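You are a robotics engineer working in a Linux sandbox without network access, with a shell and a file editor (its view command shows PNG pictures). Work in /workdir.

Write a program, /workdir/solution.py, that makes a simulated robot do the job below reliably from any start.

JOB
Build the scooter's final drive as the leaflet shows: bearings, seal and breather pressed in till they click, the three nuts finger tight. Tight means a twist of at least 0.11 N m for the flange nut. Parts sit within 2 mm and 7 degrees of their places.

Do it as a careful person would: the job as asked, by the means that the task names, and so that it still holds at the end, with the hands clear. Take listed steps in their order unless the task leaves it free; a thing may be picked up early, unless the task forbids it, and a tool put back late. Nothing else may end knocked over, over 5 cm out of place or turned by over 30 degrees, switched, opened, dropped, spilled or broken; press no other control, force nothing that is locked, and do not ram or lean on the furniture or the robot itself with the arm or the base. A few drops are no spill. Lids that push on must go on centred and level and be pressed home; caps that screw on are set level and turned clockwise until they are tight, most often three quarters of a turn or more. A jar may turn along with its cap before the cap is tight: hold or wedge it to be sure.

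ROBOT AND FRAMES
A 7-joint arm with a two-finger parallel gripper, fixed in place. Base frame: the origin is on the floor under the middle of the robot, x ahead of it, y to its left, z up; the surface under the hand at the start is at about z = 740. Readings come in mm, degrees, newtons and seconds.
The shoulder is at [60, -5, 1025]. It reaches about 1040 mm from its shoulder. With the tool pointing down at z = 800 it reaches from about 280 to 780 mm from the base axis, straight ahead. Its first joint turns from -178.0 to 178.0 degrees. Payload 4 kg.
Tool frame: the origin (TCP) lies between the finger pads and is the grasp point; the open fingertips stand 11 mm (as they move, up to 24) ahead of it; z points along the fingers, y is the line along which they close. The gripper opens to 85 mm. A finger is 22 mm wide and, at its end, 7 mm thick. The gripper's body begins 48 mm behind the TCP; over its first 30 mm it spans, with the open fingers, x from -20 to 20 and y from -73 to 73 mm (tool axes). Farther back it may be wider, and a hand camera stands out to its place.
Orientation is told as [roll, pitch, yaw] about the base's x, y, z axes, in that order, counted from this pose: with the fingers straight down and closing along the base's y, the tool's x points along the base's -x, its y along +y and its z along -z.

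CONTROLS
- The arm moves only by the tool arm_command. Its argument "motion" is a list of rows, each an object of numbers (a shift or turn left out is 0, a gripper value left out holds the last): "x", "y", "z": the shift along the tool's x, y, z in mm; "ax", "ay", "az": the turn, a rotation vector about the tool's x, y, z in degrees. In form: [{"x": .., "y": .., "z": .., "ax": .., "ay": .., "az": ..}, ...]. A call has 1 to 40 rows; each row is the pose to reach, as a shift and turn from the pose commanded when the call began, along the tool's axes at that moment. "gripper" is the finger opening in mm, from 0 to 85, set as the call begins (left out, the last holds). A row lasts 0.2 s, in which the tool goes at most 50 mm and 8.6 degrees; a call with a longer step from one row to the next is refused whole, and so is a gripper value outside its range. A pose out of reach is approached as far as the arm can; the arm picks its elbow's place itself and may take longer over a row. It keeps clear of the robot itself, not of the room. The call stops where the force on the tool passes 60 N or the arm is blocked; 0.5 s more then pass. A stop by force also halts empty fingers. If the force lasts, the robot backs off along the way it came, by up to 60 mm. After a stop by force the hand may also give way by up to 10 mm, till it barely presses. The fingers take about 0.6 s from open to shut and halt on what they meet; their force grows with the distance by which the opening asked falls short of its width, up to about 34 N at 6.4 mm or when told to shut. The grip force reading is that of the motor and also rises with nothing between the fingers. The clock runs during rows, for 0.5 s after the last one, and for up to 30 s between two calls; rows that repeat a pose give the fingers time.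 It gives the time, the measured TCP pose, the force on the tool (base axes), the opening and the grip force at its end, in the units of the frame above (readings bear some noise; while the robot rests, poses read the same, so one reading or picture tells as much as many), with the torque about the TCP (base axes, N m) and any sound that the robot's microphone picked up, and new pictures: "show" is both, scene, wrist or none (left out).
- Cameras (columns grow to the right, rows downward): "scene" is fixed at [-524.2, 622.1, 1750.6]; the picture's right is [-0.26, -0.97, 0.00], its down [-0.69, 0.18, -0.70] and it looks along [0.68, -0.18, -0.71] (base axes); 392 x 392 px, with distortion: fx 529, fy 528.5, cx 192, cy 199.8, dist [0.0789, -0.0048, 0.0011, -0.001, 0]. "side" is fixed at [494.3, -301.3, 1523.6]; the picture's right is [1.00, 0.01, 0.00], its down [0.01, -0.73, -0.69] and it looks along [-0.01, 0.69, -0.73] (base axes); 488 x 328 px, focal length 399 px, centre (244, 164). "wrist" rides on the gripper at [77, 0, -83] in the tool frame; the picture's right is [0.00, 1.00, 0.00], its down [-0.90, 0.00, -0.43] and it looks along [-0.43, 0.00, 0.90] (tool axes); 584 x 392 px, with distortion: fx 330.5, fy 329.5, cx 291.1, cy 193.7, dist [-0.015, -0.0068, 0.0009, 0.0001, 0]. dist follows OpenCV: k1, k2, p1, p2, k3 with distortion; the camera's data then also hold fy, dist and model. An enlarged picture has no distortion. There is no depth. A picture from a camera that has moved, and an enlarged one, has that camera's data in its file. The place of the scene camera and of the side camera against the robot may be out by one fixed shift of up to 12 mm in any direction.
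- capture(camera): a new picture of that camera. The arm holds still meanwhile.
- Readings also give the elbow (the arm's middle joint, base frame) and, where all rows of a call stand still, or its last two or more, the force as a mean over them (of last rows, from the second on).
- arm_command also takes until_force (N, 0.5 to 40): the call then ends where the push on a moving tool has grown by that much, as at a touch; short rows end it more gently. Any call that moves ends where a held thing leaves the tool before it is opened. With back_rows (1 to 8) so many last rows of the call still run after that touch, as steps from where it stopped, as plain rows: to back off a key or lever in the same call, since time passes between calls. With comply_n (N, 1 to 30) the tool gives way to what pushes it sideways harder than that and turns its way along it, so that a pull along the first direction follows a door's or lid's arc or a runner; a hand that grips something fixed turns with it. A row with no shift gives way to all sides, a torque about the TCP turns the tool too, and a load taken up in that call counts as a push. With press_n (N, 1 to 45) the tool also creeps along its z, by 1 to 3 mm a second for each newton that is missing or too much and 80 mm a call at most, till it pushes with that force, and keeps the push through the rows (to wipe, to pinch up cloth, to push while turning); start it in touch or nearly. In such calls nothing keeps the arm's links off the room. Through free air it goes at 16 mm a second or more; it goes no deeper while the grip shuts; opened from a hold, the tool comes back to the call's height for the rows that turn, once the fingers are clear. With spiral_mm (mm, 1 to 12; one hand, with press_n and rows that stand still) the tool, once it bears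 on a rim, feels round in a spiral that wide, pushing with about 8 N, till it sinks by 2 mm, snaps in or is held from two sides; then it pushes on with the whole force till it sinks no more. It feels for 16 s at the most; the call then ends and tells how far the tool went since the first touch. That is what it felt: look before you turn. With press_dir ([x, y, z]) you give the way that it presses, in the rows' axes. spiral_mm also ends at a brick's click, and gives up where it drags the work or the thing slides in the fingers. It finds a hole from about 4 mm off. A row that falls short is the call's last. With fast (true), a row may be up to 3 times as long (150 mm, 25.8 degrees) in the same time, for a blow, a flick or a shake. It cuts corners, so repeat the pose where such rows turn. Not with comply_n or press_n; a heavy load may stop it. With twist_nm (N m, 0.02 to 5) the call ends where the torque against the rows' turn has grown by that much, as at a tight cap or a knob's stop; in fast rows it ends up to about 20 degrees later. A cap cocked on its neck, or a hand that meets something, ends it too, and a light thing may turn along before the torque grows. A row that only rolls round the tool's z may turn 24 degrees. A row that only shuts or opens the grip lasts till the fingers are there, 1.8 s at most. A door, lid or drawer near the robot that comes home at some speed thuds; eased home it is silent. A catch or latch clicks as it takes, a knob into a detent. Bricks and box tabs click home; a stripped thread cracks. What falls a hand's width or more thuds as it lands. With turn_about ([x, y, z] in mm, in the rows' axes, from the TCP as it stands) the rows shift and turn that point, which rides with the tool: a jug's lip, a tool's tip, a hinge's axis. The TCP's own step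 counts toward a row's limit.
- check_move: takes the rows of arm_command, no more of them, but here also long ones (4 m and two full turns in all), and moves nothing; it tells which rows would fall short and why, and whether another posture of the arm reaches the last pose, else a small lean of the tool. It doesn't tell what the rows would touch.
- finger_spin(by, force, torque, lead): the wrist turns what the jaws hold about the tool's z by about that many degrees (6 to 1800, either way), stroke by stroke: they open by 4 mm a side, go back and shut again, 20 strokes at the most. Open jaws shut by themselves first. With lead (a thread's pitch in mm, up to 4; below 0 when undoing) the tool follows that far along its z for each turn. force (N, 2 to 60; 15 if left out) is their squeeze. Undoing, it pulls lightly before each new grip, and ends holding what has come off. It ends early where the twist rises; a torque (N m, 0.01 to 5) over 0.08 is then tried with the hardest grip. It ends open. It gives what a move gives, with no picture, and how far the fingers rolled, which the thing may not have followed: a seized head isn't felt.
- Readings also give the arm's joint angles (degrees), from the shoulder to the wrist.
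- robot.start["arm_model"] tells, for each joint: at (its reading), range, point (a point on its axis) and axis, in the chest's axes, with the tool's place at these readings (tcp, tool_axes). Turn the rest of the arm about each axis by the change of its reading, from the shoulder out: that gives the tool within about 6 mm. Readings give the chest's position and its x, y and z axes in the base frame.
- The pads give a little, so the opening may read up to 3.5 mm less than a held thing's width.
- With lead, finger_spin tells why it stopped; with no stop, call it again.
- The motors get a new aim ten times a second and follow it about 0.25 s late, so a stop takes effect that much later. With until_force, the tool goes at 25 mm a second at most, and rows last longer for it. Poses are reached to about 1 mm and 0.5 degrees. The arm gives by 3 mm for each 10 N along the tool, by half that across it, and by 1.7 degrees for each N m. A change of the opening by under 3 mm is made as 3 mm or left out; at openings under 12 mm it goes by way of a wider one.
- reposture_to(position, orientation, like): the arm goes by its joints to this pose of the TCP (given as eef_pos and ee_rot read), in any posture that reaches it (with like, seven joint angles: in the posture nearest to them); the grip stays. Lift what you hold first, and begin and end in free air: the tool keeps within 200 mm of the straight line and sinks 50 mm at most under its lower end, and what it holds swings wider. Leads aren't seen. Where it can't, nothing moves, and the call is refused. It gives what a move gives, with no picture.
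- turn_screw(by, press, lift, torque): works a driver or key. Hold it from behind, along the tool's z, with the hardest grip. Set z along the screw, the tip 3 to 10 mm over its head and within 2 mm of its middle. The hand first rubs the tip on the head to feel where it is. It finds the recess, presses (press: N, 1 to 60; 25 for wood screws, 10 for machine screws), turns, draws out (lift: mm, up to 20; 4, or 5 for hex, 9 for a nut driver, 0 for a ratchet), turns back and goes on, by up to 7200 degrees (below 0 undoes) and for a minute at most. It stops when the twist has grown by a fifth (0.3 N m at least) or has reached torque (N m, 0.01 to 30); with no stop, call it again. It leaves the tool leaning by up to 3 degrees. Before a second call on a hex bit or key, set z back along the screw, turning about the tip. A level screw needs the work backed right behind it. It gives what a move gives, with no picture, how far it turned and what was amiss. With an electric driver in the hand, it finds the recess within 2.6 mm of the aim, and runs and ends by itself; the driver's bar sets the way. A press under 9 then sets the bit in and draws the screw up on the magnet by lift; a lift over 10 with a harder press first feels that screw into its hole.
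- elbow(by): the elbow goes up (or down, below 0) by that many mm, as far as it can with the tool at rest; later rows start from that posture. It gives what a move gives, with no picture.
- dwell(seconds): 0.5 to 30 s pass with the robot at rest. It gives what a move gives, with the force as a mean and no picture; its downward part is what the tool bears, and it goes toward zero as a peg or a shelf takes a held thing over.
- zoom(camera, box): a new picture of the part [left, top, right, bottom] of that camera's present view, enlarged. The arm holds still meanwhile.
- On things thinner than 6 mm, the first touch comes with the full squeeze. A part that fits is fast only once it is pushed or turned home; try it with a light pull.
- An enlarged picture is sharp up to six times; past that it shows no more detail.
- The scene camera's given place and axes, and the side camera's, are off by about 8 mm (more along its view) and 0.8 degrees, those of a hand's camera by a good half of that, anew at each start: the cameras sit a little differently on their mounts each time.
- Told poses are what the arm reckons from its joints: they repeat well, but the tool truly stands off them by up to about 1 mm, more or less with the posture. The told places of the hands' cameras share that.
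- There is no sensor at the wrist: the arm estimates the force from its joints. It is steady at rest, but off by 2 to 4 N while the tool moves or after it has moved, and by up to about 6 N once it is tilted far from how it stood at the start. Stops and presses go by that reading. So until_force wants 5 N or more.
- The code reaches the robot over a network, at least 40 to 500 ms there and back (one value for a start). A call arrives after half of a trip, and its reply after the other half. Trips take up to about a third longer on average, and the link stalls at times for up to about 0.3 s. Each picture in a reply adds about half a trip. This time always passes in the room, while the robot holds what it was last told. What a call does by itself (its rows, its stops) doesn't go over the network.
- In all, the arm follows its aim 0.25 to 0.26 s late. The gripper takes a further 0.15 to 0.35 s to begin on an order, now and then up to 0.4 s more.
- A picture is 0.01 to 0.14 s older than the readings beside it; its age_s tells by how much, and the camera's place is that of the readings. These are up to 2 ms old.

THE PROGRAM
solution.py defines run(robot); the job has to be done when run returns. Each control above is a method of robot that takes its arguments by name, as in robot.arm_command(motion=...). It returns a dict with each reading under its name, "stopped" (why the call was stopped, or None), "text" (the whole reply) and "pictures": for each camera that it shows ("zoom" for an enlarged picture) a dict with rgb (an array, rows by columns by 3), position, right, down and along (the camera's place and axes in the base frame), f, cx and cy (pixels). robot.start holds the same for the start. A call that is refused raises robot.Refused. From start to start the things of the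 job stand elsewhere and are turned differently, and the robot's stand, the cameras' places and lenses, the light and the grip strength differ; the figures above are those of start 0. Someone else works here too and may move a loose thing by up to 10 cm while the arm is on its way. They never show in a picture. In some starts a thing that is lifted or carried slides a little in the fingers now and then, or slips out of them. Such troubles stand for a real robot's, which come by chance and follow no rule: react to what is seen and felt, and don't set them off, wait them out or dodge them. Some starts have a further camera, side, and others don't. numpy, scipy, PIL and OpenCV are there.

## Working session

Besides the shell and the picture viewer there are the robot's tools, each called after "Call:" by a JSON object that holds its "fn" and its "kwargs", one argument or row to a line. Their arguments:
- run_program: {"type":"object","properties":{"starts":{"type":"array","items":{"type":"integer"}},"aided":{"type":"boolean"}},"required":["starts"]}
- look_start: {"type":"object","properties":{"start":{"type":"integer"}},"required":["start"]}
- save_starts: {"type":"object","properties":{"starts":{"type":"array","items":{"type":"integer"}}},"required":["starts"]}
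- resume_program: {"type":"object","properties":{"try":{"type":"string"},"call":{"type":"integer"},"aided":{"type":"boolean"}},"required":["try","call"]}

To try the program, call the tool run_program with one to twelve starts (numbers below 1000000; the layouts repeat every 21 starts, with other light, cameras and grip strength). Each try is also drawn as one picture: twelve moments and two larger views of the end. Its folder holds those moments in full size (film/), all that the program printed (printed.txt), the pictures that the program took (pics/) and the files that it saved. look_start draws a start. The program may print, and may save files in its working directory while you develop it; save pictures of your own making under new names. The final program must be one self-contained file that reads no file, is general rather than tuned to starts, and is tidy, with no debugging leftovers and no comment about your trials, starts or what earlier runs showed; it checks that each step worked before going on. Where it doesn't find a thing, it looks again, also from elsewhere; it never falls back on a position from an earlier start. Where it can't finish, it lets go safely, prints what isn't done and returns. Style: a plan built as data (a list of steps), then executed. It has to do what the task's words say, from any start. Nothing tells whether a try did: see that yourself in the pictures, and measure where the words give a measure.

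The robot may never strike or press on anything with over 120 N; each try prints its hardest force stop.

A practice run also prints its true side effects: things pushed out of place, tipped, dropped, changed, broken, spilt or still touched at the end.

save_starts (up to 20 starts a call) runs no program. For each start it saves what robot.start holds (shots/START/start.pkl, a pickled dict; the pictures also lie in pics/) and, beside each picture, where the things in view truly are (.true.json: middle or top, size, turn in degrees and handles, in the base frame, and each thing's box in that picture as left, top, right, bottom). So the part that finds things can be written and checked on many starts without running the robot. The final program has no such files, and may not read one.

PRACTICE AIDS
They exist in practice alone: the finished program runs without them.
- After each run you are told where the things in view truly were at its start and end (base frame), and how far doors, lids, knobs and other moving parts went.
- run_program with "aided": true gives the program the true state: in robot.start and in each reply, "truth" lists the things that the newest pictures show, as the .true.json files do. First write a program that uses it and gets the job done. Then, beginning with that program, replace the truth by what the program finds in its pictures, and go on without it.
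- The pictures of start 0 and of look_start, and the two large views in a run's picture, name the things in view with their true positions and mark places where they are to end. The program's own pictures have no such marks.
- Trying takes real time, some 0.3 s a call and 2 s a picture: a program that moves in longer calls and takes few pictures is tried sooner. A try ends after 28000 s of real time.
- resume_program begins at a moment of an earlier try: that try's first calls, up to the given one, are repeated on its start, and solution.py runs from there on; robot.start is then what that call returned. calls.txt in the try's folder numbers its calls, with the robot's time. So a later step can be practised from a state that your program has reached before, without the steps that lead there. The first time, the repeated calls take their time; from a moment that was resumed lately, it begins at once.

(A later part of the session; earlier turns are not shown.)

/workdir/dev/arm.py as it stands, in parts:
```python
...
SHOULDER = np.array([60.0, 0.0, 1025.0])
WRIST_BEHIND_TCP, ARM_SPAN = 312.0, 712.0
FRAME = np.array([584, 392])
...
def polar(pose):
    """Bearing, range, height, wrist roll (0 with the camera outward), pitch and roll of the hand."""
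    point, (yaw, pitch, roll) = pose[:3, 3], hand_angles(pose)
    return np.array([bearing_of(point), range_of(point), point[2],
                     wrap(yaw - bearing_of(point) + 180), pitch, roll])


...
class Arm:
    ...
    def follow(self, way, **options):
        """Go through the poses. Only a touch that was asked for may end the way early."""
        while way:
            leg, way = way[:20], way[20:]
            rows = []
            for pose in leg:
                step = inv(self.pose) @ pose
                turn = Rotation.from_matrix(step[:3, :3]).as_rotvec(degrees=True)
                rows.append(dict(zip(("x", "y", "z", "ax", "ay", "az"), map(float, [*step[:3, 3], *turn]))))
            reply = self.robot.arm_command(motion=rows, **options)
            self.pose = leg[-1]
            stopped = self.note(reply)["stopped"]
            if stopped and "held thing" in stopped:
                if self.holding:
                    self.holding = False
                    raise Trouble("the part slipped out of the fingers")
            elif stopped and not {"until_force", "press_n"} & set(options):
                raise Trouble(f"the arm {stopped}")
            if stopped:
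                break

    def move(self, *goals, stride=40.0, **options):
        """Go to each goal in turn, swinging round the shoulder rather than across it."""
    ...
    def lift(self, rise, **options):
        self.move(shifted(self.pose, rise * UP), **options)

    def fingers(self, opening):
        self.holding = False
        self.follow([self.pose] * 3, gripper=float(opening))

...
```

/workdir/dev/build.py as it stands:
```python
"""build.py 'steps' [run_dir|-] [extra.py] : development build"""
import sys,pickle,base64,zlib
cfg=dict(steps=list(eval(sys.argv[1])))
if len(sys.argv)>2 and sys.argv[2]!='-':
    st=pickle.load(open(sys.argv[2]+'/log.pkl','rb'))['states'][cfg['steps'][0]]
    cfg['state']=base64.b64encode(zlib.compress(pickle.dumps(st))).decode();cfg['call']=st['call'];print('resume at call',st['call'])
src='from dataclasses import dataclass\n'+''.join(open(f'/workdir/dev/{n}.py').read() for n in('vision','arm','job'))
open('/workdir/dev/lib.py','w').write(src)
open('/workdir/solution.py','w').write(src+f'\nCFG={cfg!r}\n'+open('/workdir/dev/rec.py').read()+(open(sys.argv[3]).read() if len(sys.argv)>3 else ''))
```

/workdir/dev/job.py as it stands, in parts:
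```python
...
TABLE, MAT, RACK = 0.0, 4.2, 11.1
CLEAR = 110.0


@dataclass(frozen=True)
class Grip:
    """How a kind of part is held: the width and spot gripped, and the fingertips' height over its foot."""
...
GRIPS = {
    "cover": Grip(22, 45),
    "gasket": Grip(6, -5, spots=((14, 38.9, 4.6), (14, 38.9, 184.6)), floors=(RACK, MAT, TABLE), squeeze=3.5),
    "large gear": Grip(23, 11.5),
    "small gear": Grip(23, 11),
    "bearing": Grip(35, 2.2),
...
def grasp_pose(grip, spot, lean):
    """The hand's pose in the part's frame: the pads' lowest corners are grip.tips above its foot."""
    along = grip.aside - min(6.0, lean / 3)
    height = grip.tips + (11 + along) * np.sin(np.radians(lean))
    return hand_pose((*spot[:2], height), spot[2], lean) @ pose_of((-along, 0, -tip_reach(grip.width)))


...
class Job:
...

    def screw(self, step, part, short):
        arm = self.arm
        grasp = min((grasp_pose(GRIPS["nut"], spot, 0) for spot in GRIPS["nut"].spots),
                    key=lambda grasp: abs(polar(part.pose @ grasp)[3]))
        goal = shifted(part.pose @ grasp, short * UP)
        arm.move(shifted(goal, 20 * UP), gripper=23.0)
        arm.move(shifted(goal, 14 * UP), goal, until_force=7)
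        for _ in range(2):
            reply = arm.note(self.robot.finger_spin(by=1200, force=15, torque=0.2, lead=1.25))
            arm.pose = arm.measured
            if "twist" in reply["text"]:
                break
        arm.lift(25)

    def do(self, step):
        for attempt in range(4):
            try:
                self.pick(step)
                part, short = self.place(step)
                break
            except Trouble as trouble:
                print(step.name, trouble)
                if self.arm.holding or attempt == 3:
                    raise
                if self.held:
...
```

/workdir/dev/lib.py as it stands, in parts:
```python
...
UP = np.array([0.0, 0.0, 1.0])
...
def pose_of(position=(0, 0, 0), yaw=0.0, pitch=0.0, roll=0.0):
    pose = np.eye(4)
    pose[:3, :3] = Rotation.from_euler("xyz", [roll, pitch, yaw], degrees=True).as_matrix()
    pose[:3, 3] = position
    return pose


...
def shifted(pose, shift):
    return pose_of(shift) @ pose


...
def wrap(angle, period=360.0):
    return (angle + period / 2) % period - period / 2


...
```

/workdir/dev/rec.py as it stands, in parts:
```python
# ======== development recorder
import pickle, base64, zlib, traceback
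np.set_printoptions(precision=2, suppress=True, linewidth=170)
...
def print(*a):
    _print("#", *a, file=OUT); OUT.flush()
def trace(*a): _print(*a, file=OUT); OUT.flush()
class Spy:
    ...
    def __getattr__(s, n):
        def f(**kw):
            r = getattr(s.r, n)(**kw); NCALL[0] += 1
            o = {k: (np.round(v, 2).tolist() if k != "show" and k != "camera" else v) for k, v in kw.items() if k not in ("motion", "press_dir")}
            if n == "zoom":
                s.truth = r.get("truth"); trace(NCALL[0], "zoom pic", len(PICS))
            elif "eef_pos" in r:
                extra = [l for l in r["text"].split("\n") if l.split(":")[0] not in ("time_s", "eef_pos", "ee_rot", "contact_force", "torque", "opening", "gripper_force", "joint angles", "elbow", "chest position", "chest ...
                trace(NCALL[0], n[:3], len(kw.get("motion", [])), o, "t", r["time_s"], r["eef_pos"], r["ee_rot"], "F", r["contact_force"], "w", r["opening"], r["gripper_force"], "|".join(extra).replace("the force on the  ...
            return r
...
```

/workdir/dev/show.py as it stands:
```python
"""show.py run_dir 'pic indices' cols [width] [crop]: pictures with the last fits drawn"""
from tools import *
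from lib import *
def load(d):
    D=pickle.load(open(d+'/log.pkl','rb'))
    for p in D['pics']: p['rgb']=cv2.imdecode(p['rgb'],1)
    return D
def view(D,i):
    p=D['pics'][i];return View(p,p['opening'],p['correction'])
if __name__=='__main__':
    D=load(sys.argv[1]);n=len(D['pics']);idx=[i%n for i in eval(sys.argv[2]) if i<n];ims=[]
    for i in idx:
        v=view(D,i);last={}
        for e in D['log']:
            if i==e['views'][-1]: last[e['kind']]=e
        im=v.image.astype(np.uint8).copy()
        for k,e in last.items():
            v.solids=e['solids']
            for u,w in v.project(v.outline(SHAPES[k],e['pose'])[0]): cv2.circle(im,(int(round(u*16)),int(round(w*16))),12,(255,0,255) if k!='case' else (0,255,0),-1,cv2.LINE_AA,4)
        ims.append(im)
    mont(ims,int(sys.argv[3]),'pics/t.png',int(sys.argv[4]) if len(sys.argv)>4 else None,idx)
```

```bash
cd /workdir; for s in 1 3 7 9 5 2; do echo "--- $s"; sed -n '/=== step 12/,$p' runs/014_start$s/trace.txt | sed -n '/until_force/,$p' | cut -c1-170 | head -14; done
```

```text
--- 1
36 arm 3 {'until_force': 7} t 96.2 [494.6, -156.7, 771.6] [-0.3, 0.2, -126.5] F [-1.0, -2.0, 2.3] w 15.0 0.1 
37 zoom pic 19
   fit gasket [19] [ 474.74 -120.34  751.97] d [-0.21 -0.14 -0.  ] yaw -131.5 tilt 0.0 q 0.93
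38 arm 3 {'gripper': 2.5} t 98.5 [494.7, -156.8, 771.9] [-0.3, 0.3, -126.5] F [-1.0, -2.0, 2.2] w 6.1 34.6 
39 arm 4 {} t 100.0 [494.8, -157.0, 785.2] [-0.3, 0.3, -126.5] F [-0.5, -1.1, 0.0] w 6.1 35.0 
40 zoom pic 20
   fit gasket [20] [ 474.28 -120.47  765.93] d [-0.    0.12  0.09] yaw -131.1 tilt 0.1 q 0.87
41 arm 2 {} t 101.6 [494.8, -156.9, 815.5] [-0.2, 0.2, -126.5] F [0.1, -1.4, 1.1] w 6.1 35.5 
42 arm 2 {} t 102.7 [494.4, -156.5, 785.0] [-0.3, 0.2, -126.5] F [-0.4, -0.8, 1.2] w 6.1 34.6 
43 zoom pic 21
   fit gasket [21] [ 473.64 -119.89  765.75] d [ 0.01 -0.01  0.08] yaw -131.1 tilt 0.1 q 0.88
44 arm 2 {} t 104.3 [494.7, -156.8, 816.0] [-0.2, 0.3, -126.5] F [-0.5, -1.0, 1.1] w 6.1 35.1 
45 arm 2 {} t 105.4 [495.2, -156.7, 785.3] [-0.3, 0.2, -126.5] F [0.3, -0.5, 1.3] w 6.1 35.1 
46 arm 2 {} t 106.6 [494.9, -157.3, 772.6] [-0.3, 0.3, -126.5] F [-1.1, -1.9, 0.5] w 6.1 35.0 
--- 3
36 arm 3 {'until_force': 7} t 97.7 [131.2, 592.4, 770.8] [0.0, 0.0, -40.2] F [-0.4, 1.2, -0.4] w 14.7 0.0 
37 zoom pic 19
   fit gasket [19] [ 94.39 575.06 751.18] d [-0.06  0.01  0.  ] yaw -44.9 tilt 0.0 q 0.95
38 arm 3 {'gripper': 5.0} t 100.1 [131.3, 592.6, 771.2] [0.0, 0.0, -40.7] F [0.4, 0.2, -0.6] w 5.9 0.1 
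39 arm 4 {} t 101.6 [132.1, 592.9, 785.1] [0.0, 0.0, -40.7] F [-0.8, -0.3, -1.2] w 5.9 0.1 
40 zoom pic 20
   fit gasket [20] [ 94.41 576.62 765.63] d [ 0.52 -0.19 -0.01] yaw -46.3 tilt 0.0 q 0.31
41 arm 2 {} t 103.3 [132.0, 593.2, 815.6] [0.1, 0.0, -40.7] F [0.0, 0.9, -0.6] w 5.9 0.0 
42 arm 2 {} t 104.5 [131.8, 592.4, 784.3] [0.0, -0.1, -40.7] F [-0.6, 0.1, 0.3] w 5.9 0.1 
43 zoom pic 21
   fit gasket [21] [ 94.34 576.67 764.57] d [-0.12 -0.04 -0.02] yaw -45.8 tilt 0.1 q 0.34
44 arm 2 {} t 106.1 [132.0, 593.5, 815.4] [0.1, 0.0, -40.7] F [0.0, -0.1, -0.8] w 5.9 0.0 
45 arm 2 {} t 107.3 [131.8, 593.0, 784.9] [0.0, 0.0, -40.7] F [0.4, -0.1, -0.5] w 5.9 0.0 
46 arm 2 {} t 108.4 [132.0, 593.4, 774.8] [0.1, 0.0, -40.7] F [0.2, -1.8, 4.8] w 5.9 0.3 
--- 7
36 arm 3 {'until_force': 7} t 99.1 [418.1, 266.1, 770.9] [0.2, 0.0, -94.9] F [0.4, -0.1, -0.3] w 25.2 0.0 
37 zoom pic 19
   fit gasket [19] [462.22 275.83 752.27] d [-0.23 -0.04  0.  ] yaw -90.3 tilt 0.0 q 0.92
38 arm 3 {'gripper': 14.9} t 101.3 [418.6, 265.7, 771.4] [-0.2, 0.1, -94.8] F [-0.9, -0.6, -0.9] w 16.1 3.1 
39 arm 4 {} t 102.9 [418.8, 266.0, 785.0] [-0.2, 0.2, -94.8] F [0.4, -0.8, -3.2] w 16.1 2.5 
40 zoom pic 20
   fit gasket [20] [462.7  274.97 765.81] d [-0.24 -0.    0.08] yaw -90.5 tilt 0.4 q 0.88
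41 arm 2 {} t 104.5 [419.1, 265.8, 815.6] [-0.2, 0.1, -94.8] F [-1.3, -0.2, -1.7] w 16.1 2.5 
42 arm 2 {} t 105.6 [419.3, 265.6, 785.1] [-0.2, 0.1, -94.8] F [-1.4, -1.0, -0.3] w 16.1 2.7 
43 zoom pic 21
   fit gasket [21] [463.09 274.74 765.89] d [0.02 0.1  0.08] yaw -90.5 tilt 0.4 q 0.88
44 arm 2 {} t 107.2 [418.4, 265.2, 815.4] [-0.2, 0.2, -94.9] F [0.6, -0.3, -3.8] w 16.1 2.6 
45 arm 2 {} t 108.3 [418.6, 265.3, 784.7] [-0.3, 0.1, -94.8] F [-0.2, 0.6, -0.5] w 16.1 3.2 
46 arm 2 {} t 109.5 [418.4, 266.1, 772.0] [-0.2, 0.1, -94.8] F [-0.8, -1.6, -0.4] w 16.1 3.3 
--- 9
36 arm 3 {'until_force': 7} t 108.5 [223.0, 480.3, 770.6] [0.0, -0.1, -41.7] F [1.5, -1.6, 0.1] w 24.8 0.0 
37 zoom pic 19
   fit gasket [19] [242.04 519.98 751.61] d [-0.04  0.23  0.  ] yaw -37.2 tilt 0.0 q 0.93
38 arm 3 {'gripper': 13.4} t 111.3 [223.1, 480.4, 770.8] [0.0, -0.1, -41.7] F [1.4, -1.7, 0.0] w 16.0 6.2 
39 arm 4 {} t 113.1 [223.0, 480.5, 784.9] [0.0, 0.0, -41.7] F [-0.2, 0.4, -0.3] w 16.0 6.4 
40 zoom pic 20
   fit gasket [20] [242.02 519.78 765.73] d [-0.11  0.01  0.11] yaw -37.1 tilt 0.1 q 0.92
41 arm 2 {} t 115.3 [223.6, 480.5, 815.0] [0.1, 0.0, -41.7] F [-0.9, -1.4, -0.4] w 16.0 6.8 
42 arm 2 {} t 116.6 [222.6, 479.6, 784.4] [0.0, -0.1, -41.7] F [-0.4, 0.1, 1.6] w 16.0 6.2 
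43 zoom pic 21
   fit gasket [21] [241.86 519.39 765.63] d [-0.05  0.03  0.1 ] yaw -37.1 tilt 0.1 q 0.92
44 arm 2 {} t 118.8 [222.4, 480.6, 815.3] [0.1, 0.0, -41.7] F [0.3, -0.8, -0.9] w 16.0 6.3 
45 arm 2 {} t 120.2 [222.8, 480.2, 785.1] [0.0, -0.1, -41.8] F [-0.5, 0.0, 1.6] w 16.0 5.8 
46 arm 2 {} t 121.5 [223.0, 480.2, 772.0] [0.0, -0.1, -41.7] F [0.7, -1.1, 0.1] w 16.0 6.7 
--- 5
36 arm 3 {'until_force': 7} t 100.9 [178.4, 383.6, 771.0] [0.0, -0.1, 137.7] F [1.4, -0.5, -0.8] w 25.4 0.0 
37 zoom pic 19
   fit gasket [19] [197.69 424.   751.64] d [ 0.08  0.07 -0.  ] yaw -37.9 tilt 0.0 q 0.95
38 arm 3 {'gripper': 15.5} t 103.2 [178.3, 383.6, 771.0] [0.0, -0.1, 137.7] F [1.5, -0.4, -0.8] w 16.0 2.0 
39 arm 4 {} t 104.8 [178.1, 383.0, 784.8] [0.0, -0.1, 137.6] F [-0.3, 0.9, -2.8] w 16.0 2.2 
40 zoom pic 20
   fit gasket [20] [197.83 423.65 765.46] d [0.   0.03 0.06] yaw -37.7 tilt 0.2 q 0.94
41 arm 2 {} t 106.5 [178.6, 384.2, 815.1] [-0.1, -0.2, 137.7] F [-0.7, -0.1, -0.2] w 16.0 2.8 
42 arm 2 {} t 107.6 [178.1, 383.7, 784.8] [0.0, -0.1, 137.6] F [0.4, -0.9, 0.6] w 16.0 2.0 
43 zoom pic 21
   fit gasket [21] [197.62 423.94 765.49] d [-0.   -0.    0.03] yaw -37.8 tilt 0.2 q 0.94
44 arm 2 {} t 109.3 [178.9, 383.6, 815.1] [-0.1, -0.2, 137.7] F [0.5, -1.8, -0.9] w 16.0 2.4 
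45 arm 2 {} t 110.5 [178.9, 383.4, 785.2] [0.0, -0.1, 137.6] F [0.3, 0.9, -1.0] w 16.0 2.3 
46 arm 2 {} t 111.7 [178.1, 383.7, 772.0] [0.0, -0.1, 137.7] F [1.2, -1.1, -0.2] w 16.0 2.7 
--- 2
36 arm 3 {'until_force': 7} t 99.2 [70.6, 472.0, 771.6] [-0.3, 0.1, -47.4] F [-0.9, 0.4, 1.5] w 25.0 0.2 
37 zoom pic 19
   fit gasket [19] [ 92.89 510.68 752.86] d [ 0.19  0.16 -0.  ] yaw -42.9 tilt 0.0 q 0.94
38 arm 3 {'gripper': 14.2} t 101.5 [70.6, 471.9, 771.5] [-0.3, 0.2, -47.4] F [-0.9, 0.4, 1.9] w 16.0 4.6 
39 arm 4 {} t 103.1 [70.8, 472.4, 785.2] [-0.3, 0.2, -47.4] F [-1.0, -0.1, 0.1] w 16.0 4.6 
40 zoom pic 20
   fit gasket [20] [ 93.11 511.09 766.61] d [ 0.13 -0.35  0.08] yaw -42.9 tilt 0.0 q 0.92
41 arm 2 {} t 104.8 [70.8, 472.3, 815.6] [0.0, 0.5, -47.4] F [-0.7, 1.1, 0.2] w 16.0 5.0 
42 arm 2 {} t 105.9 [70.9, 471.9, 784.8] [-0.1, 0.4, -47.4] F [-0.9, 0.6, 1.7] w 16.0 4.6 
43 zoom pic 21
   fit gasket [21] [ 93.09 510.91 766.77] d [-0.02  0.01  0.07] yaw -42.9 tilt 0.4 q 0.92
44 arm 2 {} t 107.6 [70.5, 471.8, 815.7] [0.0, 0.5, -47.4] F [-0.7, 0.6, -0.5] w 16.0 4.4 
45 arm 2 {} t 108.7 [70.7, 471.3, 785.3] [-0.1, 0.4, -47.4] F [-1.0, 1.1, 1.6] w 16.0 4.7 
46 arm 2 {} t 109.9 [71.0, 471.8, 772.3] [-0.1, 0.4, -47.4] F [-0.6, 1.0, 0.9] w 16.0 4.5 
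```

```bash
cd /workdir
python3 - <<'E'
p='dev/job.py';s=open(p).read()
s=s.replace('Grip(6, -5, spots=((14, 38.9, 4.6), (14, 38.9, 184.6)), floors=(RACK, MAT, TABLE), squeeze=3.5)','Grip(16, -5, spots=((10, -43.55, -4.6), (10, -43.55, 175.4)), floors=(RACK, MAT, TABLE), squeeze=1)')
a=s.index('    def screw(');b=s.index('    def do(')
s=s[:a]+'''    def screw(self, step, part, short):
        arm, grip = self.arm, GRIPS["nut"]
        holds = [shifted(part.pose, short * UP) @ grasp_pose(grip, spot, 0) for spot in grip.spots]
        hold = max(holds, key=lambda pose: wrap(polar(pose)[3] + 180 - MOST_TWIST))
        arm.move(shifted(hold, 20 * UP), gripper=23.0)
        arm.move(shifted(hold, 14 * UP), hold, until_force=7)
        for _ in range(10):
            turn = polar(arm.pose)[3] + MOST_TWIST
            arm.roll(turn, PITCH * turn / 360, gripper=0.0, twist_nm=0.1)
            print(arm.reply["torque"], arm.reply["joint angles"] if "joint angles" in arm.reply else list(arm.reply), arm.reply["text"][-200:])
            if arm.reply["stopped"]:
                break
            arm.roll(-300, gripper=23.0)
        arm.fingers(23)
        arm.roll(-60)
        for _ in range(3):
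            arm.roll(40, notch=3, gripper=0.0, twist_nm=0.2)
            print(arm.reply["torque"], arm.reply["stopped"])
            if arm.reply["stopped"]:
                break
        arm.fingers(23)
        arm.lift(25)

'''+s[b:]
s=s.replace("CLEAR = 110.0\n","CLEAR = 110.0\nPITCH = 1.25\n")
open(p,'w').write(s)
p='dev/arm.py';s=open(p).read()
s=s.replace("WRIST_BEHIND_TCP, ARM_SPAN = 312.0, 712.0","WRIST_BEHIND_TCP, ARM_SPAN, MOST_TWIST = 312.0, 712.0, 155.0").replace("<= 155","<= MOST_TWIST")
s=s.replace('{"until_force", "press_n"}','{"until_force", "press_n", "twist_nm"}')
s=s.replace('''    def fingers(''','''    def roll(self, angle, sink=0.0, notch=23.5, **options):
        """Let the fingers move, then turn about the tool's axis, clockwise as seen from the wrist."""
        shares = np.linspace(0, 1, int(np.ceil(abs(angle) / notch)) + 1)
        self.follow([self.pose @ pose_of(sink * share * UP, angle * share) for share in shares], **options)

    def fingers(''')
open(p,'w').write(s)
p='dev/rec.py';s=open(p).read()
s=s.replace('''trace(NCALL[0], n[:3]''','''trace(NCALL[0], "%ds" % (time.time() - T0), n[:3]''').replace("import pickle, base64","import time; T0 = time.time()\nimport pickle, base64")
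open(p,'w').write(s)
E
python3 dev/build.py "range(14,19)" runs/013_start1; python3 - <<'E'
import json,glob,numpy as np
for s in range(21):
    f=glob.glob(f'/workdir/shots/{s}/pics/*scene*.true.json')
    if not f: continue
    d=json.load(open(f[0]));d=d if isinstance(d,list) else d['things']
    c=[e for e in d if e['name'].startswith('gear case on')]
    if not c: continue
    c=c[0];p=np.array(c['centre'][:2])-(60,0);a=np.radians(c['yaw']);R=np.array([[np.cos(a),-np.sin(a)],[np.sin(a),np.cos(a)]])
    print(s,round(np.hypot(*p)),round(np.degrees(np.arctan2(p[1],p[0]))),round((c['yaw']-np.degrees(np.arctan2(p[1],p[0]))+180)%360-180),[round(np.hypot(*(p+R@q))) for q in ((-74,0),(64,41),(64,-41))],end=' | ')
E
```

```text
resume at call 294
0 632 46 -88 [633, 678, 596] | 1 531 -51 -85 [530, 581, 501] | 2 547 53 67 [523, 539, 611] | 3 581 57 -109 [608, 603, 523] | 4 554 38 -83 [549, 605, 526] | 5 546 32 10 [474, 604, 617] | 6 541 47 -90 [546, 586, 505] | 7 564 -4 108 [591, 508, 588] | 8 530 42 -163 [601, 484, 457] | 9 637 43 -81 [630, 690, 611] | 10 523 51 -89 [527, 569, 488] | 11 521 52 -97 [535, 559, 477] | 12 525 35 -80 [518, 579, 500] | 13 576 46 -100 [594, 610, 528] | 14 559 53 -94 [568, 599, 517] | 15 610 51 -84 [606, 661, 581] | 16 588 47 -95 [598, 627, 545] | 17 533 3 -83 [528, 584, 505] | 18 611 37 -68 [588, 675, 602] | 19 528 54 -23 [460, 603, 575] | 20 631 45 -97 [645, 668, 586] | 
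```

Call:
{"fn": "resume_program", "kwargs": {
  "try": "013_start1",
  "call": 294
}}

```text
start 1: the program ran to its end; ended at 752 s after 141 calls; force stops 0; side effects: gb gasket broken; picture: runs/015_start1/film.png
truly, at the start (base frame, mm): gear case on its stand middle [393.0, -414.0, 783.0], turned -136.0 degrees; dark countershaft middle [208.0, -528.0, 770.0], turned -131.0 degrees; long output shaft middle [162.0, -581.0, 785.0], turned -131.0 degrees; golden input shaft middle [117.0, -634.0, 770.0], turned -131.0 degrees; large final gear middle [122.0, -472.0, 754.0], turned -131.0 degrees; smaller counter gear middle [37.0, -519.0, 752.0], turned -85.0 degrees; bronze collar middle [303.0, -634.0, 744.0], turned 129.0 degrees; countershaft washer middle [71.0, -688.0, 752.0], turned -131.0 degrees; case dowel middle [19.0, -643.0, 755.0], turned -131.0 degrees; case dowel middle [-26.0, -605.0, 755.0], turned -131.0 degrees; green case gasket middle [473.0, -122.0, 752.0], turned -131.0 degrees; gear case cover middle [583.0, -219.0, 774.0], turned -131.0 degrees; ball bearing middle [220.0, -779.0, 745.0], turned 78.0 degrees; ball bearing middle [226.0, -600.0, 749.0], turned 157.0 degrees; ball bearing middle [168.0, -679.0, 749.0], turned -131.0 degrees; flange nut middle [702.0, -142.0, 750.0], turned -131.0 degrees
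truly, at the end (base frame, mm): gear case on its stand middle [393.0, -414.0, 783.0], turned -136.0 degrees; long output shaft middle [363.0, -444.0, 798.0], turned -116.0 degrees; golden input shaft middle [423.0, -385.0, 783.0], turned -135.0 degrees; large final gear middle [363.0, -444.0, 781.0], turned -108.0 degrees; smaller counter gear middle [395.0, -413.0, 790.0], turned -91.0 degrees; case dowel middle [436.0, -424.0, 768.0], turned 130.0 degrees; green case gasket middle [392.0, -414.0, 769.0], turned -136.0 degrees; gear case cover middle [393.0, -415.0, 799.0], turned -136.0 degrees; ball bearing middle [423.0, -385.0, 763.0], turned -116.0 degrees; flange nut middle [438.0, -392.0, 819.0], turned 165.0 degrees; flange nut middle [376.0, -488.0, 824.0], turned -48.0 degrees; flange nut middle [319.0, -429.0, 821.0], turned -141.0 degrees; oil seal middle [364.0, -444.0, 816.0], turned 139.0 degrees; red breather cap middle [419.0, -389.0, 819.0], turned -132.0 degrees; final drive leaflet middle [590.0, -563.0, 873.0], turned -137.0 degrees; gear cover tray middle [543.0, -156.0, 745.0], turned -131.0 degrees
```

```bash
cd /workdir; cut -c1-250 runs/015_start1/trace.txt | grep -v "fit.*\[[0-9]*, [0-9]*\]" | sed -n '14,75p'
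```

```text
303 173s arm 16 {} t 499.6 [445.9, -361.9, 879.2] [0.0, 0.1, 103.7] F [0.0, -1.2, 1.0] w 13.9 37.1 
304 zoom pic 3
   fit nut [3] [ 446.12 -359.94  851.8 ] d [0.21 0.15 0.01] yaw -15.9 tilt 0.1 q 0.88
   fit cover [3] [ 394.05 -413.91  770.34] d [-0.05  0.41 -0.  ] yaw -136.0 tilt 0.0 q 0.70
305 178s arm 3 {} t 501.4 [447.8, -363.9, 858.7] [0.0, 0.1, 103.3] F [-0.2, -1.6, 0.4] w 13.9 37.0 
306 zoom pic 4
   fit nut [4] [ 447.37 -362.12  831.28] d [-0.    0.03  0.  ] yaw -16.4 tilt 0.2 q 0.86
   fit cover [4] [ 393.91 -414.11  770.34] d [-0.14  0.3  -0.  ] yaw -136.1 tilt 0.0 q 0.81
307 190s arm 3 {'until_force': 10} t 503.5 [447.0, -364.0, 851.4] [-0.4, 0.2, 103.3] F [-0.7, -1.1, 0.7] w 13.9 36.4 stopped in row 2: FORCE
# first nut worth 3.1 short 11.4 [-0.7, -1.1, 0.7]
308 202s arm 2 {} t 504.6 [447.7, -365.5, 852.2] [0.0, 0.2, 103.8] F [-0.3, -2.9, 1.2] w 13.9 37.2 
309 212s arm 3 {'gripper': 20.0} t 506.1 [447.6, -365.3, 852.2] [0.0, 0.1, 103.8] F [-0.2, -2.4, 0.2] w 20.1 0.1 
310 214s arm 4 {} t 507.6 [446.9, -365.4, 875.0] [0.0, 0.2, 103.8] F [-0.6, -1.5, 2.2] w 20.1 0.0 
311 zoom pic 5
   fit nut [5] [ 447.12 -362.68  815.86] d [ 0.    0.   -0.38] yaw 33.5 tilt 0.0 q 0.45
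#   sits [-74.   0.  75.] tilt 0.0 match [0.45]
312 222s arm 20 {'gripper': 23.0} t 512.8 [448.1, -362.2, 863.9] [0.2, 0.0, -101.9] F [-0.5, -1.7, 0.5] w 23.1 0.1 
313 223s arm 3 {'gripper': 23.0} t 514.2 [447.7, -362.8, 863.2] [0.3, 0.0, -86.6] F [0.1, -1.4, 1.2] w 23.1 0.0 
314 225s arm 3 {'until_force': 7} t 515.9 [448.2, -362.4, 843.2] [0.2, 0.0, -86.7] F [0.5, -1.6, 2.1] w 23.1 0.2 
315 260s arm 14 {'gripper': 0.0, 'twist_nm': 0.1} t 519.3 [447.2, -363.1, 843.1] [-0.2, 0.0, -158.5] F [-0.7, -0.4, 0.1] w 17.7 36.8 stopped in row 5: the torque grew by the amount asked; the commanded pose is now the measured one
# [0.05, 0.3, 0.01] [-48.1, 42.0, -8.1, 84.7, 6.6, 53.9, 59.7] .0]
chest position: [0.0, 0.1, 1024.9]
chest axes: [[1.0, 0.0, 0.0], [0.0, 1.0, 0.0], [0.0, 0.0, 1.0]]
stopped in row 5: the torque grew by the amount asked; the commanded pose is now the measured one
316 279s arm 3 {'gripper': 23.0} t 520.8 [447.2, -363.2, 843.1] [-0.2, 0.0, -158.5] F [0.7, -0.8, 0.3] w 23.1 0.0 
317 296s arm 4 {} t 522.4 [447.9, -363.7, 842.6] [-0.1, 0.0, -98.5] F [0.1, -1.8, 0.4] w 23.1 0.1 
318 366s arm 15 {'gripper': 0.0, 'twist_nm': 0.2} t 527.7 [446.8, -362.7, 842.5] [-0.3, 0.1, -138.7] F [-2.9, -0.3, 2.0] w 7.5 36.5 
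# [0.27, -0.02, -0.06] None
319 439s arm 15 {'gripper': 0.0, 'twist_nm': 0.2} t 533.0 [447.2, -362.4, 842.4] [-0.2, -0.1, -178.6] F [-2.2, 1.1, 0.3] w 7.1 37.0 
# [0.36, 0.22, -0.09] None
320 485s arm 15 {'gripper': 0.0, 'twist_nm': 0.2} t 536.5 [447.7, -362.3, 842.3] [0.0, 0.2, 162.7] F [-0.5, 0.3, 2.0] w 7.5 36.8 stopped in row 8: the torque grew by the amount asked; the commanded pose is now the measured one
# [0.07, 0.03, 0.01] stopped in row 8: the torque grew by the amount asked; the commanded pose is now the measured one
321 495s arm 3 {'gripper': 23.0} t 538.2 [447.7, -362.3, 842.3] [0.0, 0.2, 162.7] F [-0.8, -1.0, 1.6] w 23.1 0.1 
322 497s arm 2 {} t 539.3 [447.8, -362.4, 867.3] [0.0, 0.2, 162.7] F [-0.3, -0.9, 0.8] w 23.1 0.1 
323 zoom pic 6
   fit nut [6] [ 447.12 -362.68  810.88] d [0.   0.   0.24] yaw 63.5 tilt 0.1 q 0.16
#   sits [-74.  -0.  70.] tilt 0.1 match [0.16]
=== step 15 second nut from call 323
324 502s arm 10 {'gripper': 70.0} t 542.4 [609.0, -138.3, 875.2] [0.0, 0.0, 165.8] F [-0.4, -1.9, 0.6] w 70.0 0.0 
325 zoom pic 7
   fit nut [7] [ 661.3  -105.5   745.04] d [-0.01  0.17 -0.  ] yaw 18.1 tilt 0.0 q 0.97
326 508s arm 8 {'gripper': 23.0} t 545.5 [661.7, -105.7, 795.5] [-0.1, -0.1, -161.8] F [-1.0, -1.9, 0.2] w 22.4 0.1 
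327 zoom pic 8
   fit nut [8] [ 660.91 -105.18  745.04] d [-0.39  0.32 -0.  ] yaw 18.3 tilt 0.0 q 0.94
   fit nut [8] [ 660.91 -105.18  745.04] d [-0.02 -0.   -0.  ] yaw 18.3 tilt 0.0 q 0.94
328 513s arm 3 {'until_force': 7} t 547.9 [661.7, -104.3, 772.3] [0.0, 0.3, -161.8] F [0.8, -0.4, 1.1] w 22.4 0.1 
329 zoom pic 9
   fit nut [9] [ 661.04 -105.09  745.04] d [ 0.13  0.1  -0.  ] yaw 17.6 tilt 0.0 q 0.91
330 518s arm 3 {'gripper': 0.0} t 550.1 [661.8, -104.4, 772.6] [0.0, 0.4, -161.8] F [0.8, -0.3, 1.0] w 13.9 37.0 
331 521s arm 4 {} t 551.6 [661.6, -104.5, 786.9] [0.1, 0.4, -161.8] F [-0.3, -1.3, 0.0] w 13.9 36.6 
332 531s arm 18 {} t 556.3 [376.2, -488.4, 878.5] [0.0, 0.2, 90.4] F [-0.3, -1.3, 0.6] w 13.9 36.8 
333 zoom pic 10
   fit nut [10] [ 376.59 -488.39  850.95] d [ 0.01  0.24 -0.  ] yaw -87.6 tilt 0.0 q 0.90
   fit cover [10] [ 394.51 -414.95  770.34] d [ 0.1   0.17 -0.  ] yaw -136.0 tilt 0.0 q 0.74
334 537s arm 2 {} t 557.9 [377.2, -488.9, 858.8] [0.4, 0.3, 87.7] F [0.9, -1.1, 1.3] w 13.9 37.2 
335 zoom pic 11
   fit nut [11] [ 376.87 -488.6   831.37] d [ 0.01  0.04 -0.  ] yaw -90.7 tilt 0.4 q 0.90
   fit cover [11] [ 394.17 -414.5   770.34] d [ 0.16 -0.05  0.  ] yaw -135.9 tilt 0.0 q 0.65
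336 552s arm 3 {'until_force': 10} t 560.2 [377.0, -488.8, 847.2] [-0.1, 0.3, 87.7] F [-0.1, -1.7, 1.7] w 13.9 36.9 stopped in row 3: FORCE
# second nut worth 3.0 short 7.2 [-0.1, -1.7, 1.7]
337 562s arm 2 {} t 561.3 [377.0, -488.8, 847.2] [-0.1, 0.3, 88.2] F [-0.4, -2.1, 1.6] w 13.9 36.2 
338 572s arm 3 {'gripper': 20.0} t 563.0 [376.1, -488.6, 847.7] [-0.1, 0.3, 88.2] F [-0.6, -2.2, 1.7] w 20.1 0.2 
```

```bash
cd /workdir && cut -c1-200 runs/015_start1/trace.txt | grep -v "fit.*\[[0-9]*, [0-9]*\]" | grep -v "^chest\|^stopped in" | sed -n '74,400p' | sed 's/the commanded pose is now the measured one//; s/the torque grew by the amount asked/TWIST/' | grep -v "zoom pic\|gripper': 70" | cut -c1-175; python3 dev/show.py runs/015_start1 "[3,4,5,6,12,13,19,20,24,25,26,27,31,32,33,34,35]" 5 370
```

```text
   fit nut [12] [ 376.85 -488.5   819.96] d [-0.    0.   -0.28] yaw -91.1 tilt 0.1 q 0.92
#   sits [64.  41.  79.1] tilt 0.1 match [0.92]
341 581s arm 20 {'gripper': 23.0} t 569.7 [376.7, -488.6, 867.7] [-0.1, -0.1, -114.6] F [1.1, -1.3, 0.3] w 23.1 0.0 
342 583s arm 4 {'gripper': 23.0} t 571.2 [377.5, -488.2, 868.1] [0.1, -0.1, -91.3] F [-0.1, -1.7, 0.9] w 23.1 0.0 
343 585s arm 3 {'until_force': 7} t 573.0 [377.9, -488.4, 847.5] [0.1, -0.1, -91.3] F [-0.2, -0.8, 1.1] w 23.1 0.1 
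344 610s arm 14 {'gripper': 0.0, 'twist_nm': 0.1} t 575.2 [376.9, -488.2, 847.7] [-0.3, -0.1, -138.2] F [-1.6, -0.4, 0.8] w 13.9 36.9 stopped in row 4: TWIST; the command
# [0.03, 0.0, 0.11] [-66.3, 49.0, -18.5, 71.4, 15.9, 62.4, 88.2] .0]
345 618s arm 3 {'gripper': 23.0} t 576.7 [376.9, -488.2, 847.6] [-0.3, -0.1, -138.2] F [0.2, -0.3, 1.1] w 23.1 0.0 
346 621s arm 4 {} t 578.3 [377.1, -488.7, 848.0] [0.1, 0.0, -77.9] F [-1.2, -1.8, 1.2] w 23.1 0.1 
347 670s arm 15 {'gripper': 0.0, 'twist_nm': 0.2} t 582.4 [376.7, -488.5, 847.5] [-0.2, 0.1, -117.9] F [-0.6, -1.4, 0.7] w 13.9 36.8 
# [0.28, 0.04, -0.05] None
348 737s arm 15 {'gripper': 0.0, 'twist_nm': 0.2} t 587.7 [376.6, -488.4, 847.3] [-0.4, -0.1, -158.0] F [0.2, -0.7, 0.7] w 13.9 37.1 
# [0.17, 0.12, -0.02] None
349 791s arm 15 {'gripper': 0.0, 'twist_nm': 0.2} t 591.8 [376.6, -488.3, 847.2] [-0.4, -0.1, 162.0] F [0.4, -1.0, 0.2] w 13.9 37.0 
# [0.11, 0.15, -0.16] None
350 800s arm 3 {'gripper': 23.0} t 593.5 [376.5, -488.3, 847.2] [-0.4, -0.1, 162.0] F [0.4, -1.0, 0.2] w 23.1 0.1 
351 802s arm 2 {} t 594.7 [377.4, -488.6, 873.3] [0.0, -0.3, 162.0] F [0.7, -1.2, 0.9] w 23.1 0.1 
   fit nut [13] [ 376.85 -488.5   819.68] d [0.   0.   0.24] yaw -77.2 tilt 0.2 q 0.92
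#   sits [64.  41.  78.8] tilt 0.2 match [0.92]
=== step 16 third nut from call 352
   fit nut [14] [619.52 -68.41 740.84] d [0.03 0.   0.  ] yaw 18.3 tilt 0.0 q 0.97
355 816s arm 8 {'gripper': 23.0} t 602.1 [619.7, -67.7, 791.5] [-0.2, 0.1, -161.8] F [-0.8, -1.1, 1.6] w 22.8 0.0 
   fit nut [15] [617.33 -69.45 740.84] d [-0.19 -0.04  0.  ] yaw 18.7 tilt 0.0 q 0.86
   fit nut [15] [620.07 -68.75 745.04] d [ 0.03  0.04 -0.  ] yaw 18.3 tilt 0.0 q 0.93
357 821s arm 3 {'until_force': 7} t 604.4 [620.2, -68.9, 772.5] [-0.3, 0.1, -161.8] F [-0.9, -1.6, 1.7] w 22.8 0.1 
   fit nut [16] [619.81 -68.74 745.04] d [-0.26  0.01 -0.  ] yaw 17.8 tilt 0.0 q 0.92
359 826s arm 3 {'gripper': 0.0} t 606.7 [620.3, -68.9, 772.8] [0.2, 0.0, -161.8] F [-0.7, -1.5, 1.0] w 13.9 36.8 
360 831s arm 4 {} t 608.2 [620.1, -68.5, 786.8] [0.3, 0.0, -161.8] F [-0.2, -0.9, 0.7] w 13.9 37.0 
361 843s arm 20 {} t 613.0 [352.4, -407.7, 880.1] [-0.4, 0.3, 109.5] F [-1.7, -0.7, 0.3] w 13.9 36.8 
362 846s arm 2 {} t 614.1 [320.2, -428.8, 880.0] [-0.3, 0.3, 105.0] F [0.1, -1.1, 0.4] w 13.9 36.9 
   fit nut [17] [ 320.61 -428.88  852.48] d [ 0.07 -0.1  -0.  ] yaw -77.9 tilt 0.3 q 0.89
   fit cover [17] [ 394.03 -414.72  770.34] d [-0.14 -0.22 -0.  ] yaw -135.9 tilt 0.0 q 0.75
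364 852s arm 3 {} t 615.9 [320.0, -429.9, 859.0] [-0.4, 0.0, 107.7] F [0.3, -1.1, 1.6] w 13.9 36.9 
   fit nut [18] [ 319.99 -429.95  831.68] d [-0.03 -0.   -0.  ] yaw -72.2 tilt 0.1 q 0.89
   fit cover [18] [ 394.16 -414.73  770.34] d [ 0.13 -0.02 -0.  ] yaw -135.9 tilt 0.0 q 0.78
366 869s arm 3 {'until_force': 10} t 618.1 [319.5, -429.9, 847.4] [-0.1, 0.0, 104.5] F [-1.1, -1.1, 2.3] w 13.9 36.7 stopped in row 3: FORCE
# third nut worth 3.2 short 7.4 [-1.1, -1.1, 2.3]
367 883s arm 2 {} t 619.2 [319.5, -429.9, 847.4] [-0.1, 0.0, 104.5] F [-1.2, -1.1, 1.8] w 13.9 36.5 
368 894s arm 3 {'gripper': 20.0} t 621.0 [319.5, -429.9, 847.4] [-0.1, 0.0, 104.5] F [-1.1, -1.0, 1.8] w 20.1 0.1 
369 896s arm 4 {} t 622.5 [319.3, -429.7, 870.2] [-0.1, 0.0, 104.5] F [-0.8, -1.2, 0.2] w 20.1 0.1 
   fit nut [19] [ 319.7  -429.99  820.13] d [-0.   -0.   -0.11] yaw -75.9 tilt 0.1 q 0.91
#   sits [ 64.  -41.   79.3] tilt 0.1 match [0.91]
371 904s arm 16 {'gripper': 23.0} t 626.9 [319.6, -430.2, 867.9] [0.2, 0.1, -135.8] F [-0.8, -1.0, 1.3] w 23.1 0.0 
372 906s arm 3 {'until_force': 7} t 628.5 [319.8, -430.3, 847.5] [0.2, 0.1, -135.9] F [-0.7, -1.1, 1.8] w 23.1 0.1 
373 980s arm 12 {'gripper': 0.0, 'twist_nm': 0.1} t 633.4 [319.3, -429.7, 846.3] [0.1, -0.1, -34.2] F [-3.2, 2.9, 1.6] w 13.9 36.9 
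# [0.09, -0.07, -0.04] [-22.0, 55.1, 69.5, 93.1, -54.2, 71.5, -111.6] 1.5, -111.6]
elbow: [378.9, -140.0, 1260.9]
joints allow a turn about the tool's z of: [70.0, -360.0]
374 994s arm 14 {'gripper': 23.0} t 638.8 [320.0, -430.4, 847.0] [0.3, -0.1, -93.7] F [-0.7, -0.8, 1.1] w 23.1 0.0 
375 1087s arm 14 {'gripper': 0.0, 'twist_nm': 0.1} t 644.7 [319.6, -429.9, 845.4] [0.1, -0.2, -34.0] F [-2.8, -0.3, 1.2] w 13.9 37.2 
# [0.24, 0.09, -0.11] [-21.1, 57.0, 72.6, 93.2, -56.7, 73.6, -109.7] 3.6, -109.7]
elbow: [389.1, -137.8, 1248.9]
joints allow a turn about the tool's z of: [70.0, -360.0]
376 1101s arm 14 {'gripper': 23.0} t 650.0 [320.4, -430.4, 845.5] [0.1, -0.2, -93.5] F [-0.4, -0.6, 0.6] w 23.1 0.0 
377 1180s arm 14 {'gripper': 0.0, 'twist_nm': 0.1} t 655.4 [319.5, -429.8, 844.1] [0.2, -0.3, -34.3] F [-3.4, -0.4, 1.1] w 13.9 36.8 
# [0.37, -0.04, 0.0] [-23.2, 53.4, 66.1, 93.3, -52.1, 69.0, -113.1] 13.1]
elbow: [369.9, -142.9, 1271.0]
joints allow a turn about the tool's z of: [70.0, -360.0]
378 1196s arm 14 {'gripper': 23.0} t 660.8 [319.5, -430.4, 844.8] [0.4, -0.1, -93.4] F [-0.6, -0.6, 0.2] w 23.1 0.1 
379 1217s arm 14 {'gripper': 0.0, 'twist_nm': 0.1} t 662.6 [319.3, -430.1, 844.4] [0.0, 0.2, -116.1] F [-1.1, -3.5, 2.0] w 13.9 37.0 stopped in row 3: TWIST; the commande
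# [0.25, 0.08, 0.02] [-89.0, 51.2, -54.4, 90.1, 45.1, 62.9, 87.1] tion: [0.1, 0.1, 1024.9]
380 1225s arm 3 {'gripper': 23.0} t 664.3 [319.3, -430.1, 844.3] [0.0, 0.3, -116.0] F [-0.5, -2.0, 1.8] w 23.1 0.1 
381 1228s arm 4 {} t 666.1 [319.1, -429.9, 844.1] [0.6, 0.0, -55.7] F [-1.4, -1.3, 1.6] w 23.1 0.0 
382 1276s arm 15 {'gripper': 0.0, 'twist_nm': 0.2} t 670.7 [319.4, -429.9, 844.3] [0.3, 0.2, -95.7] F [0.0, -0.7, 0.6] w 13.9 37.3 
# [0.0, 0.13, 0.04] None
383 1325s arm 15 {'gripper': 0.0, 'twist_nm': 0.2} t 674.4 [319.4, -429.8, 844.2] [0.2, 0.2, -135.8] F [-1.3, -1.0, 1.8] w 13.9 36.6 
# [0.1, 0.0, -0.04] None
384 1382s arm 15 {'gripper': 0.0, 'twist_nm': 0.2} t 678.9 [319.4, -429.9, 844.1] [-0.1, 0.5, -170.5] F [-0.6, -0.1, 0.9] w 13.9 36.9 stopped in row 14: TWIST; the comman
# [-0.16, 0.0, 0.09] stopped in row 14: TWIST; 
385 1389s arm 3 {'gripper': 23.0} t 680.4 [319.4, -429.9, 844.1] [-0.1, 0.5, -170.5] F [-0.7, -0.2, 1.0] w 23.1 0.0 
386 1390s arm 2 {} t 681.5 [319.6, -429.6, 869.0] [0.0, 0.5, -170.5] F [-0.9, -0.1, 1.9] w 23.1 0.1 
   fit nut [20] [ 319.7  -429.98  817.26] d [-0.    0.    0.22] yaw -50.5 tilt 0.2 q 0.93
#   sits [ 64.  -41.   76.4] tilt 0.2 match [0.93]
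=== step 17 seal from call 387
   fit seal [21] [578.14 -31.81 740.84] d [-0.13 -0.12  0.  ] yaw 0.2 tilt 0.0 q 0.77
390 1403s arm 8 {'gripper': 37.0} t 688.4 [578.8, -31.9, 785.3] [-0.4, 0.0, 179.8] F [-1.3, -2.0, 1.9] w 36.7 0.0 
   fit seal [22] [574.65 -32.3  740.84] d [ 0.01  0.   -0.  ] yaw 0.5 tilt 0.0 q 0.58
   fit seal [22] [578.38 -32.23 745.04] d [-0.34  0.18  0.  ] yaw 0.5 tilt 0.0 q 0.78
392 1407s arm 3 {'until_force': 7} t 690.6 [579.0, -32.2, 770.5] [0.2, 0.1, -179.2] F [-0.3, -1.0, 0.4] w 36.7 0.1 
   fit seal [23] [578.15 -32.11 745.04] d [0.27 0.12 0.  ] yaw 0.6 tilt 0.0 q 0.66
394 1412s arm 3 {'gripper': 24.5} t 692.7 [579.1, -32.2, 770.6] [0.1, 0.1, -179.2] F [-0.8, -1.1, 0.8] w 27.9 13.9 
395 1415s arm 4 {} t 694.2 [578.7, -31.9, 784.3] [0.1, 0.1, -179.2] F [-0.1, -2.4, 0.1] w 27.9 14.1 
396 1424s arm 17 {} t 698.5 [362.4, -443.6, 875.5] [-0.1, -0.1, 89.5] F [-0.4, -0.1, 0.0] w 27.9 13.9 
   fit seal [24] [ 362.55 -443.57  849.81] d [-0.19 -0.21  0.01] yaw -90.7 tilt 0.3 q 0.71
   fit cover [24] [ 394.16 -414.73  770.34] d [ 0.  0. -0.] yaw -135.8 tilt 0.0 q 0.68
398 1429s arm 2 {} t 700.0 [364.5, -443.8, 868.6] [0.4, -0.1, 89.6] F [-1.1, -0.8, 0.8] w 27.9 14.0 
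   fit seal [25] [ 364.41 -443.69  843.23] d [ 0.03 -0.04  0.01] yaw -90.7 tilt 0.2 q 0.72
   fit cover [25] [ 394.29 -414.55  770.34] d [ 0.13  0.18 -0.  ] yaw -135.8 tilt 0.0 q 0.70
400 1451s arm 3 {'until_force': 10} t 702.6 [364.5, -443.9, 841.8] [0.3, 0.5, 90.1] F [-1.0, -1.4, 0.3] w 27.9 13.7 
# seal worth 4.8 short 3.8 [-1.0, -1.4, 0.3]
401 1464s arm 2 {} t 703.7 [364.5, -443.7, 842.7] [0.4, 0.4, 90.1] F [-1.0, -1.6, 0.5] w 27.9 13.6 
402 1475s arm 3 {'gripper': 34.0} t 705.4 [364.5, -443.7, 842.7] [0.4, 0.4, 90.1] F [-0.9, -1.8, 0.6] w 34.0 0.1 
403 1477s arm 3 {} t 706.7 [364.4, -444.3, 862.2] [0.3, 0.4, 90.1] F [-1.1, -1.1, 1.5] w 34.0 0.0 
   fit seal [26] [ 364.22 -443.86  814.53] d [-0.   -0.   -0.12] yaw -90.4 tilt 0.0 q 0.72
#   sits [42.  -0.  73.7] tilt 0.0 match [0.72]
405 1481s arm 2 {'gripper': 18.0} t 708.8 [365.0, -443.8, 855.6] [-0.1, -0.1, 90.1] F [-0.2, -1.5, 1.2] w 18.0 0.0 
406 1497s arm 2 {'until_force': 8} t 710.6 [364.8, -444.5, 845.2] [-0.1, -0.1, 90.1] F [-0.5, -1.4, 1.7] w 18.0 0.0 stopped in row 2: FORCE
407 1547s arm 8 {'press_n': 30.0} t 712.9 [365.6, -444.7, 843.7] [0.2, 0.2, 90.1] F [-6.1, 5.5, 30.2] w 19.0 3.8 heard: snap
408 1577s arm 4 {} t 714.4 [365.2, -444.9, 844.0] [-0.1, -0.1, 90.1] F [-0.9, -0.8, 3.7] w 18.4 0.3 
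#   pressed to -0.1
409 1590s arm 2 {'gripper': 50.0} t 715.5 [365.0, -444.3, 857.5] [-0.1, -0.1, 90.1] F [-0.2, -1.5, 0.1] w 50.3 0.1 
   fit seal [27] [ 364.22 -443.86  813.08] d [ 0.    0.   -0.36] yaw -90.4 tilt 0.1 q 0.86
#   sits [42.   0.  72.2] tilt 0.1 match [0.86]
=== step 18 breather from call 410
   fit breather [28] [537.8    3.89 745.04] d [ 0.19 -0.31 -0.  ] yaw 0.1 tilt 0.0 q 0.94
413 1603s arm 7 {'gripper': 24.0} t 722.6 [538.8, 4.2, 798.5] [0.0, 0.4, -179.9] F [-0.6, -1.6, 0.7] w 24.1 0.0 
   fit breather [29] [537.19   4.21 745.04] d [-0.12 -0.19  0.  ] yaw 0.1 tilt 0.0 q 0.94
   fit breather [29] [537.19   4.21 745.04] d [-0.37  0.06  0.  ] yaw 0.1 tilt 0.0 q 0.94
415 1608s arm 3 {'until_force': 7} t 725.1 [537.5, 4.1, 773.2] [0.1, -0.1, -180.0] F [0.3, -1.6, 1.6] w 24.1 0.0 
   fit breather [30] [537.44   4.4  745.04] d [-0.26  0.2   0.  ] yaw 0.1 tilt 0.0 q 0.80
417 1613s arm 3 {'gripper': 0.0} t 727.3 [537.6, 4.2, 773.3] [0.0, -0.1, -180.0] F [0.3, -1.5, 1.3] w 15.0 36.8 
418 1616s arm 4 {} t 728.8 [537.7, 3.5, 787.2] [0.0, -0.1, -180.0] F [-0.5, -2.7, 0.8] w 15.0 37.5 
419 1626s arm 20 {} t 733.7 [420.4, -390.3, 876.7] [-0.4, -0.2, 179.2] F [-0.9, -1.0, 2.1] w 15.0 37.1 
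   fit breather [31] [ 419.97 -389.77  848.93] d [-0.26  0.37 -0.  ] yaw -0.9 tilt 0.4 q 0.74
   fit cover [31] [ 394.16 -414.36  770.34] d [-0.13  0.19  0.  ] yaw -135.9 tilt 0.0 q 0.69
421 1631s arm 3 {} t 735.5 [420.1, -389.8, 854.0] [0.2, -0.1, 179.5] F [-0.8, -2.2, 1.8] w 15.0 36.9 
   fit breather [32] [ 419.61 -389.24  826.  ] d [-0.01 -0.01 -0.  ] yaw -0.4 tilt 0.2 q 0.76
   fit cover [32] [ 394.18 -414.25  770.34] d [ 0.02  0.1  -0.  ] yaw -135.9 tilt 0.0 q 0.61
423 1650s arm 3 {'until_force': 10} t 737.6 [420.2, -389.4, 840.4] [0.2, -0.2, 179.0] F [-3.6, -0.2, 8.4] w 15.0 36.9 heard: snap
# breather worth 3.6 short -0.5 [-3.6, -0.2, 8.4]
424 1668s arm 2 {} t 738.7 [420.2, -389.4, 840.4] [0.2, -0.2, 179.0] F [-3.2, -1.3, 2.5] w 15.0 36.8 
425 1691s arm 3 {'gripper': 21.0} t 740.4 [421.2, -389.4, 840.5] [0.2, -0.2, 179.0] F [-0.9, -0.7, 1.1] w 20.7 0.1 
426 1693s arm 4 {} t 741.9 [420.8, -389.2, 865.5] [0.2, -0.2, 179.0] F [0.4, -1.3, -0.1] w 20.7 0.1 
   fit breather [33] [ 419.98 -389.14  812.61] d [ 0.   -0.   -0.43] yaw -0.8 tilt 0.2 q 0.87
#   sits [-36.    0.   71.8] tilt 0.2 match [0.87]
428 1697s arm 2 {'gripper': 0.0} t 743.4 [420.1, -389.9, 862.2] [-0.3, 0.3, 179.0] F [0.0, -0.6, 2.0] w 0.0 29.7 
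429 1709s arm 2 {'until_force': 8} t 744.9 [420.8, -389.6, 850.7] [-0.2, 0.3, 179.1] F [-1.3, -2.3, 6.0] w 0.0 27.1 
430 1749s arm 8 {'press_n': 30.0} t 747.2 [421.0, -389.8, 850.3] [0.1, 0.2, 179.1] F [-7.8, 2.6, 30.2] w 0.0 26.7 
431 1772s arm 4 {} t 748.7 [420.7, -389.2, 851.9] [-0.3, 0.3, 179.0] F [-1.3, -1.9, 0.9] w 0.0 29.3 
#   pressed to -1.5
432 1774s arm 2 {'gripper': 50.0} t 749.8 [421.0, -389.3, 865.7] [-0.2, 0.3, 179.1] F [-0.7, -1.3, 0.6] w 50.3 0.1 
   fit breather [34] [ 419.98 -389.14  812.53] d [-0.   -0.   -0.11] yaw -0.8 tilt 0.2 q 0.86
#   sits [-36.    0.   71.7] tilt 0.2 match [0.86]
434 1778s arm 2 {} t 751.4 [420.5, -389.9, 881.0] [-0.2, 0.3, 179.1] F [0.2, -1.4, 0.8] w 50.3 0.1 
```

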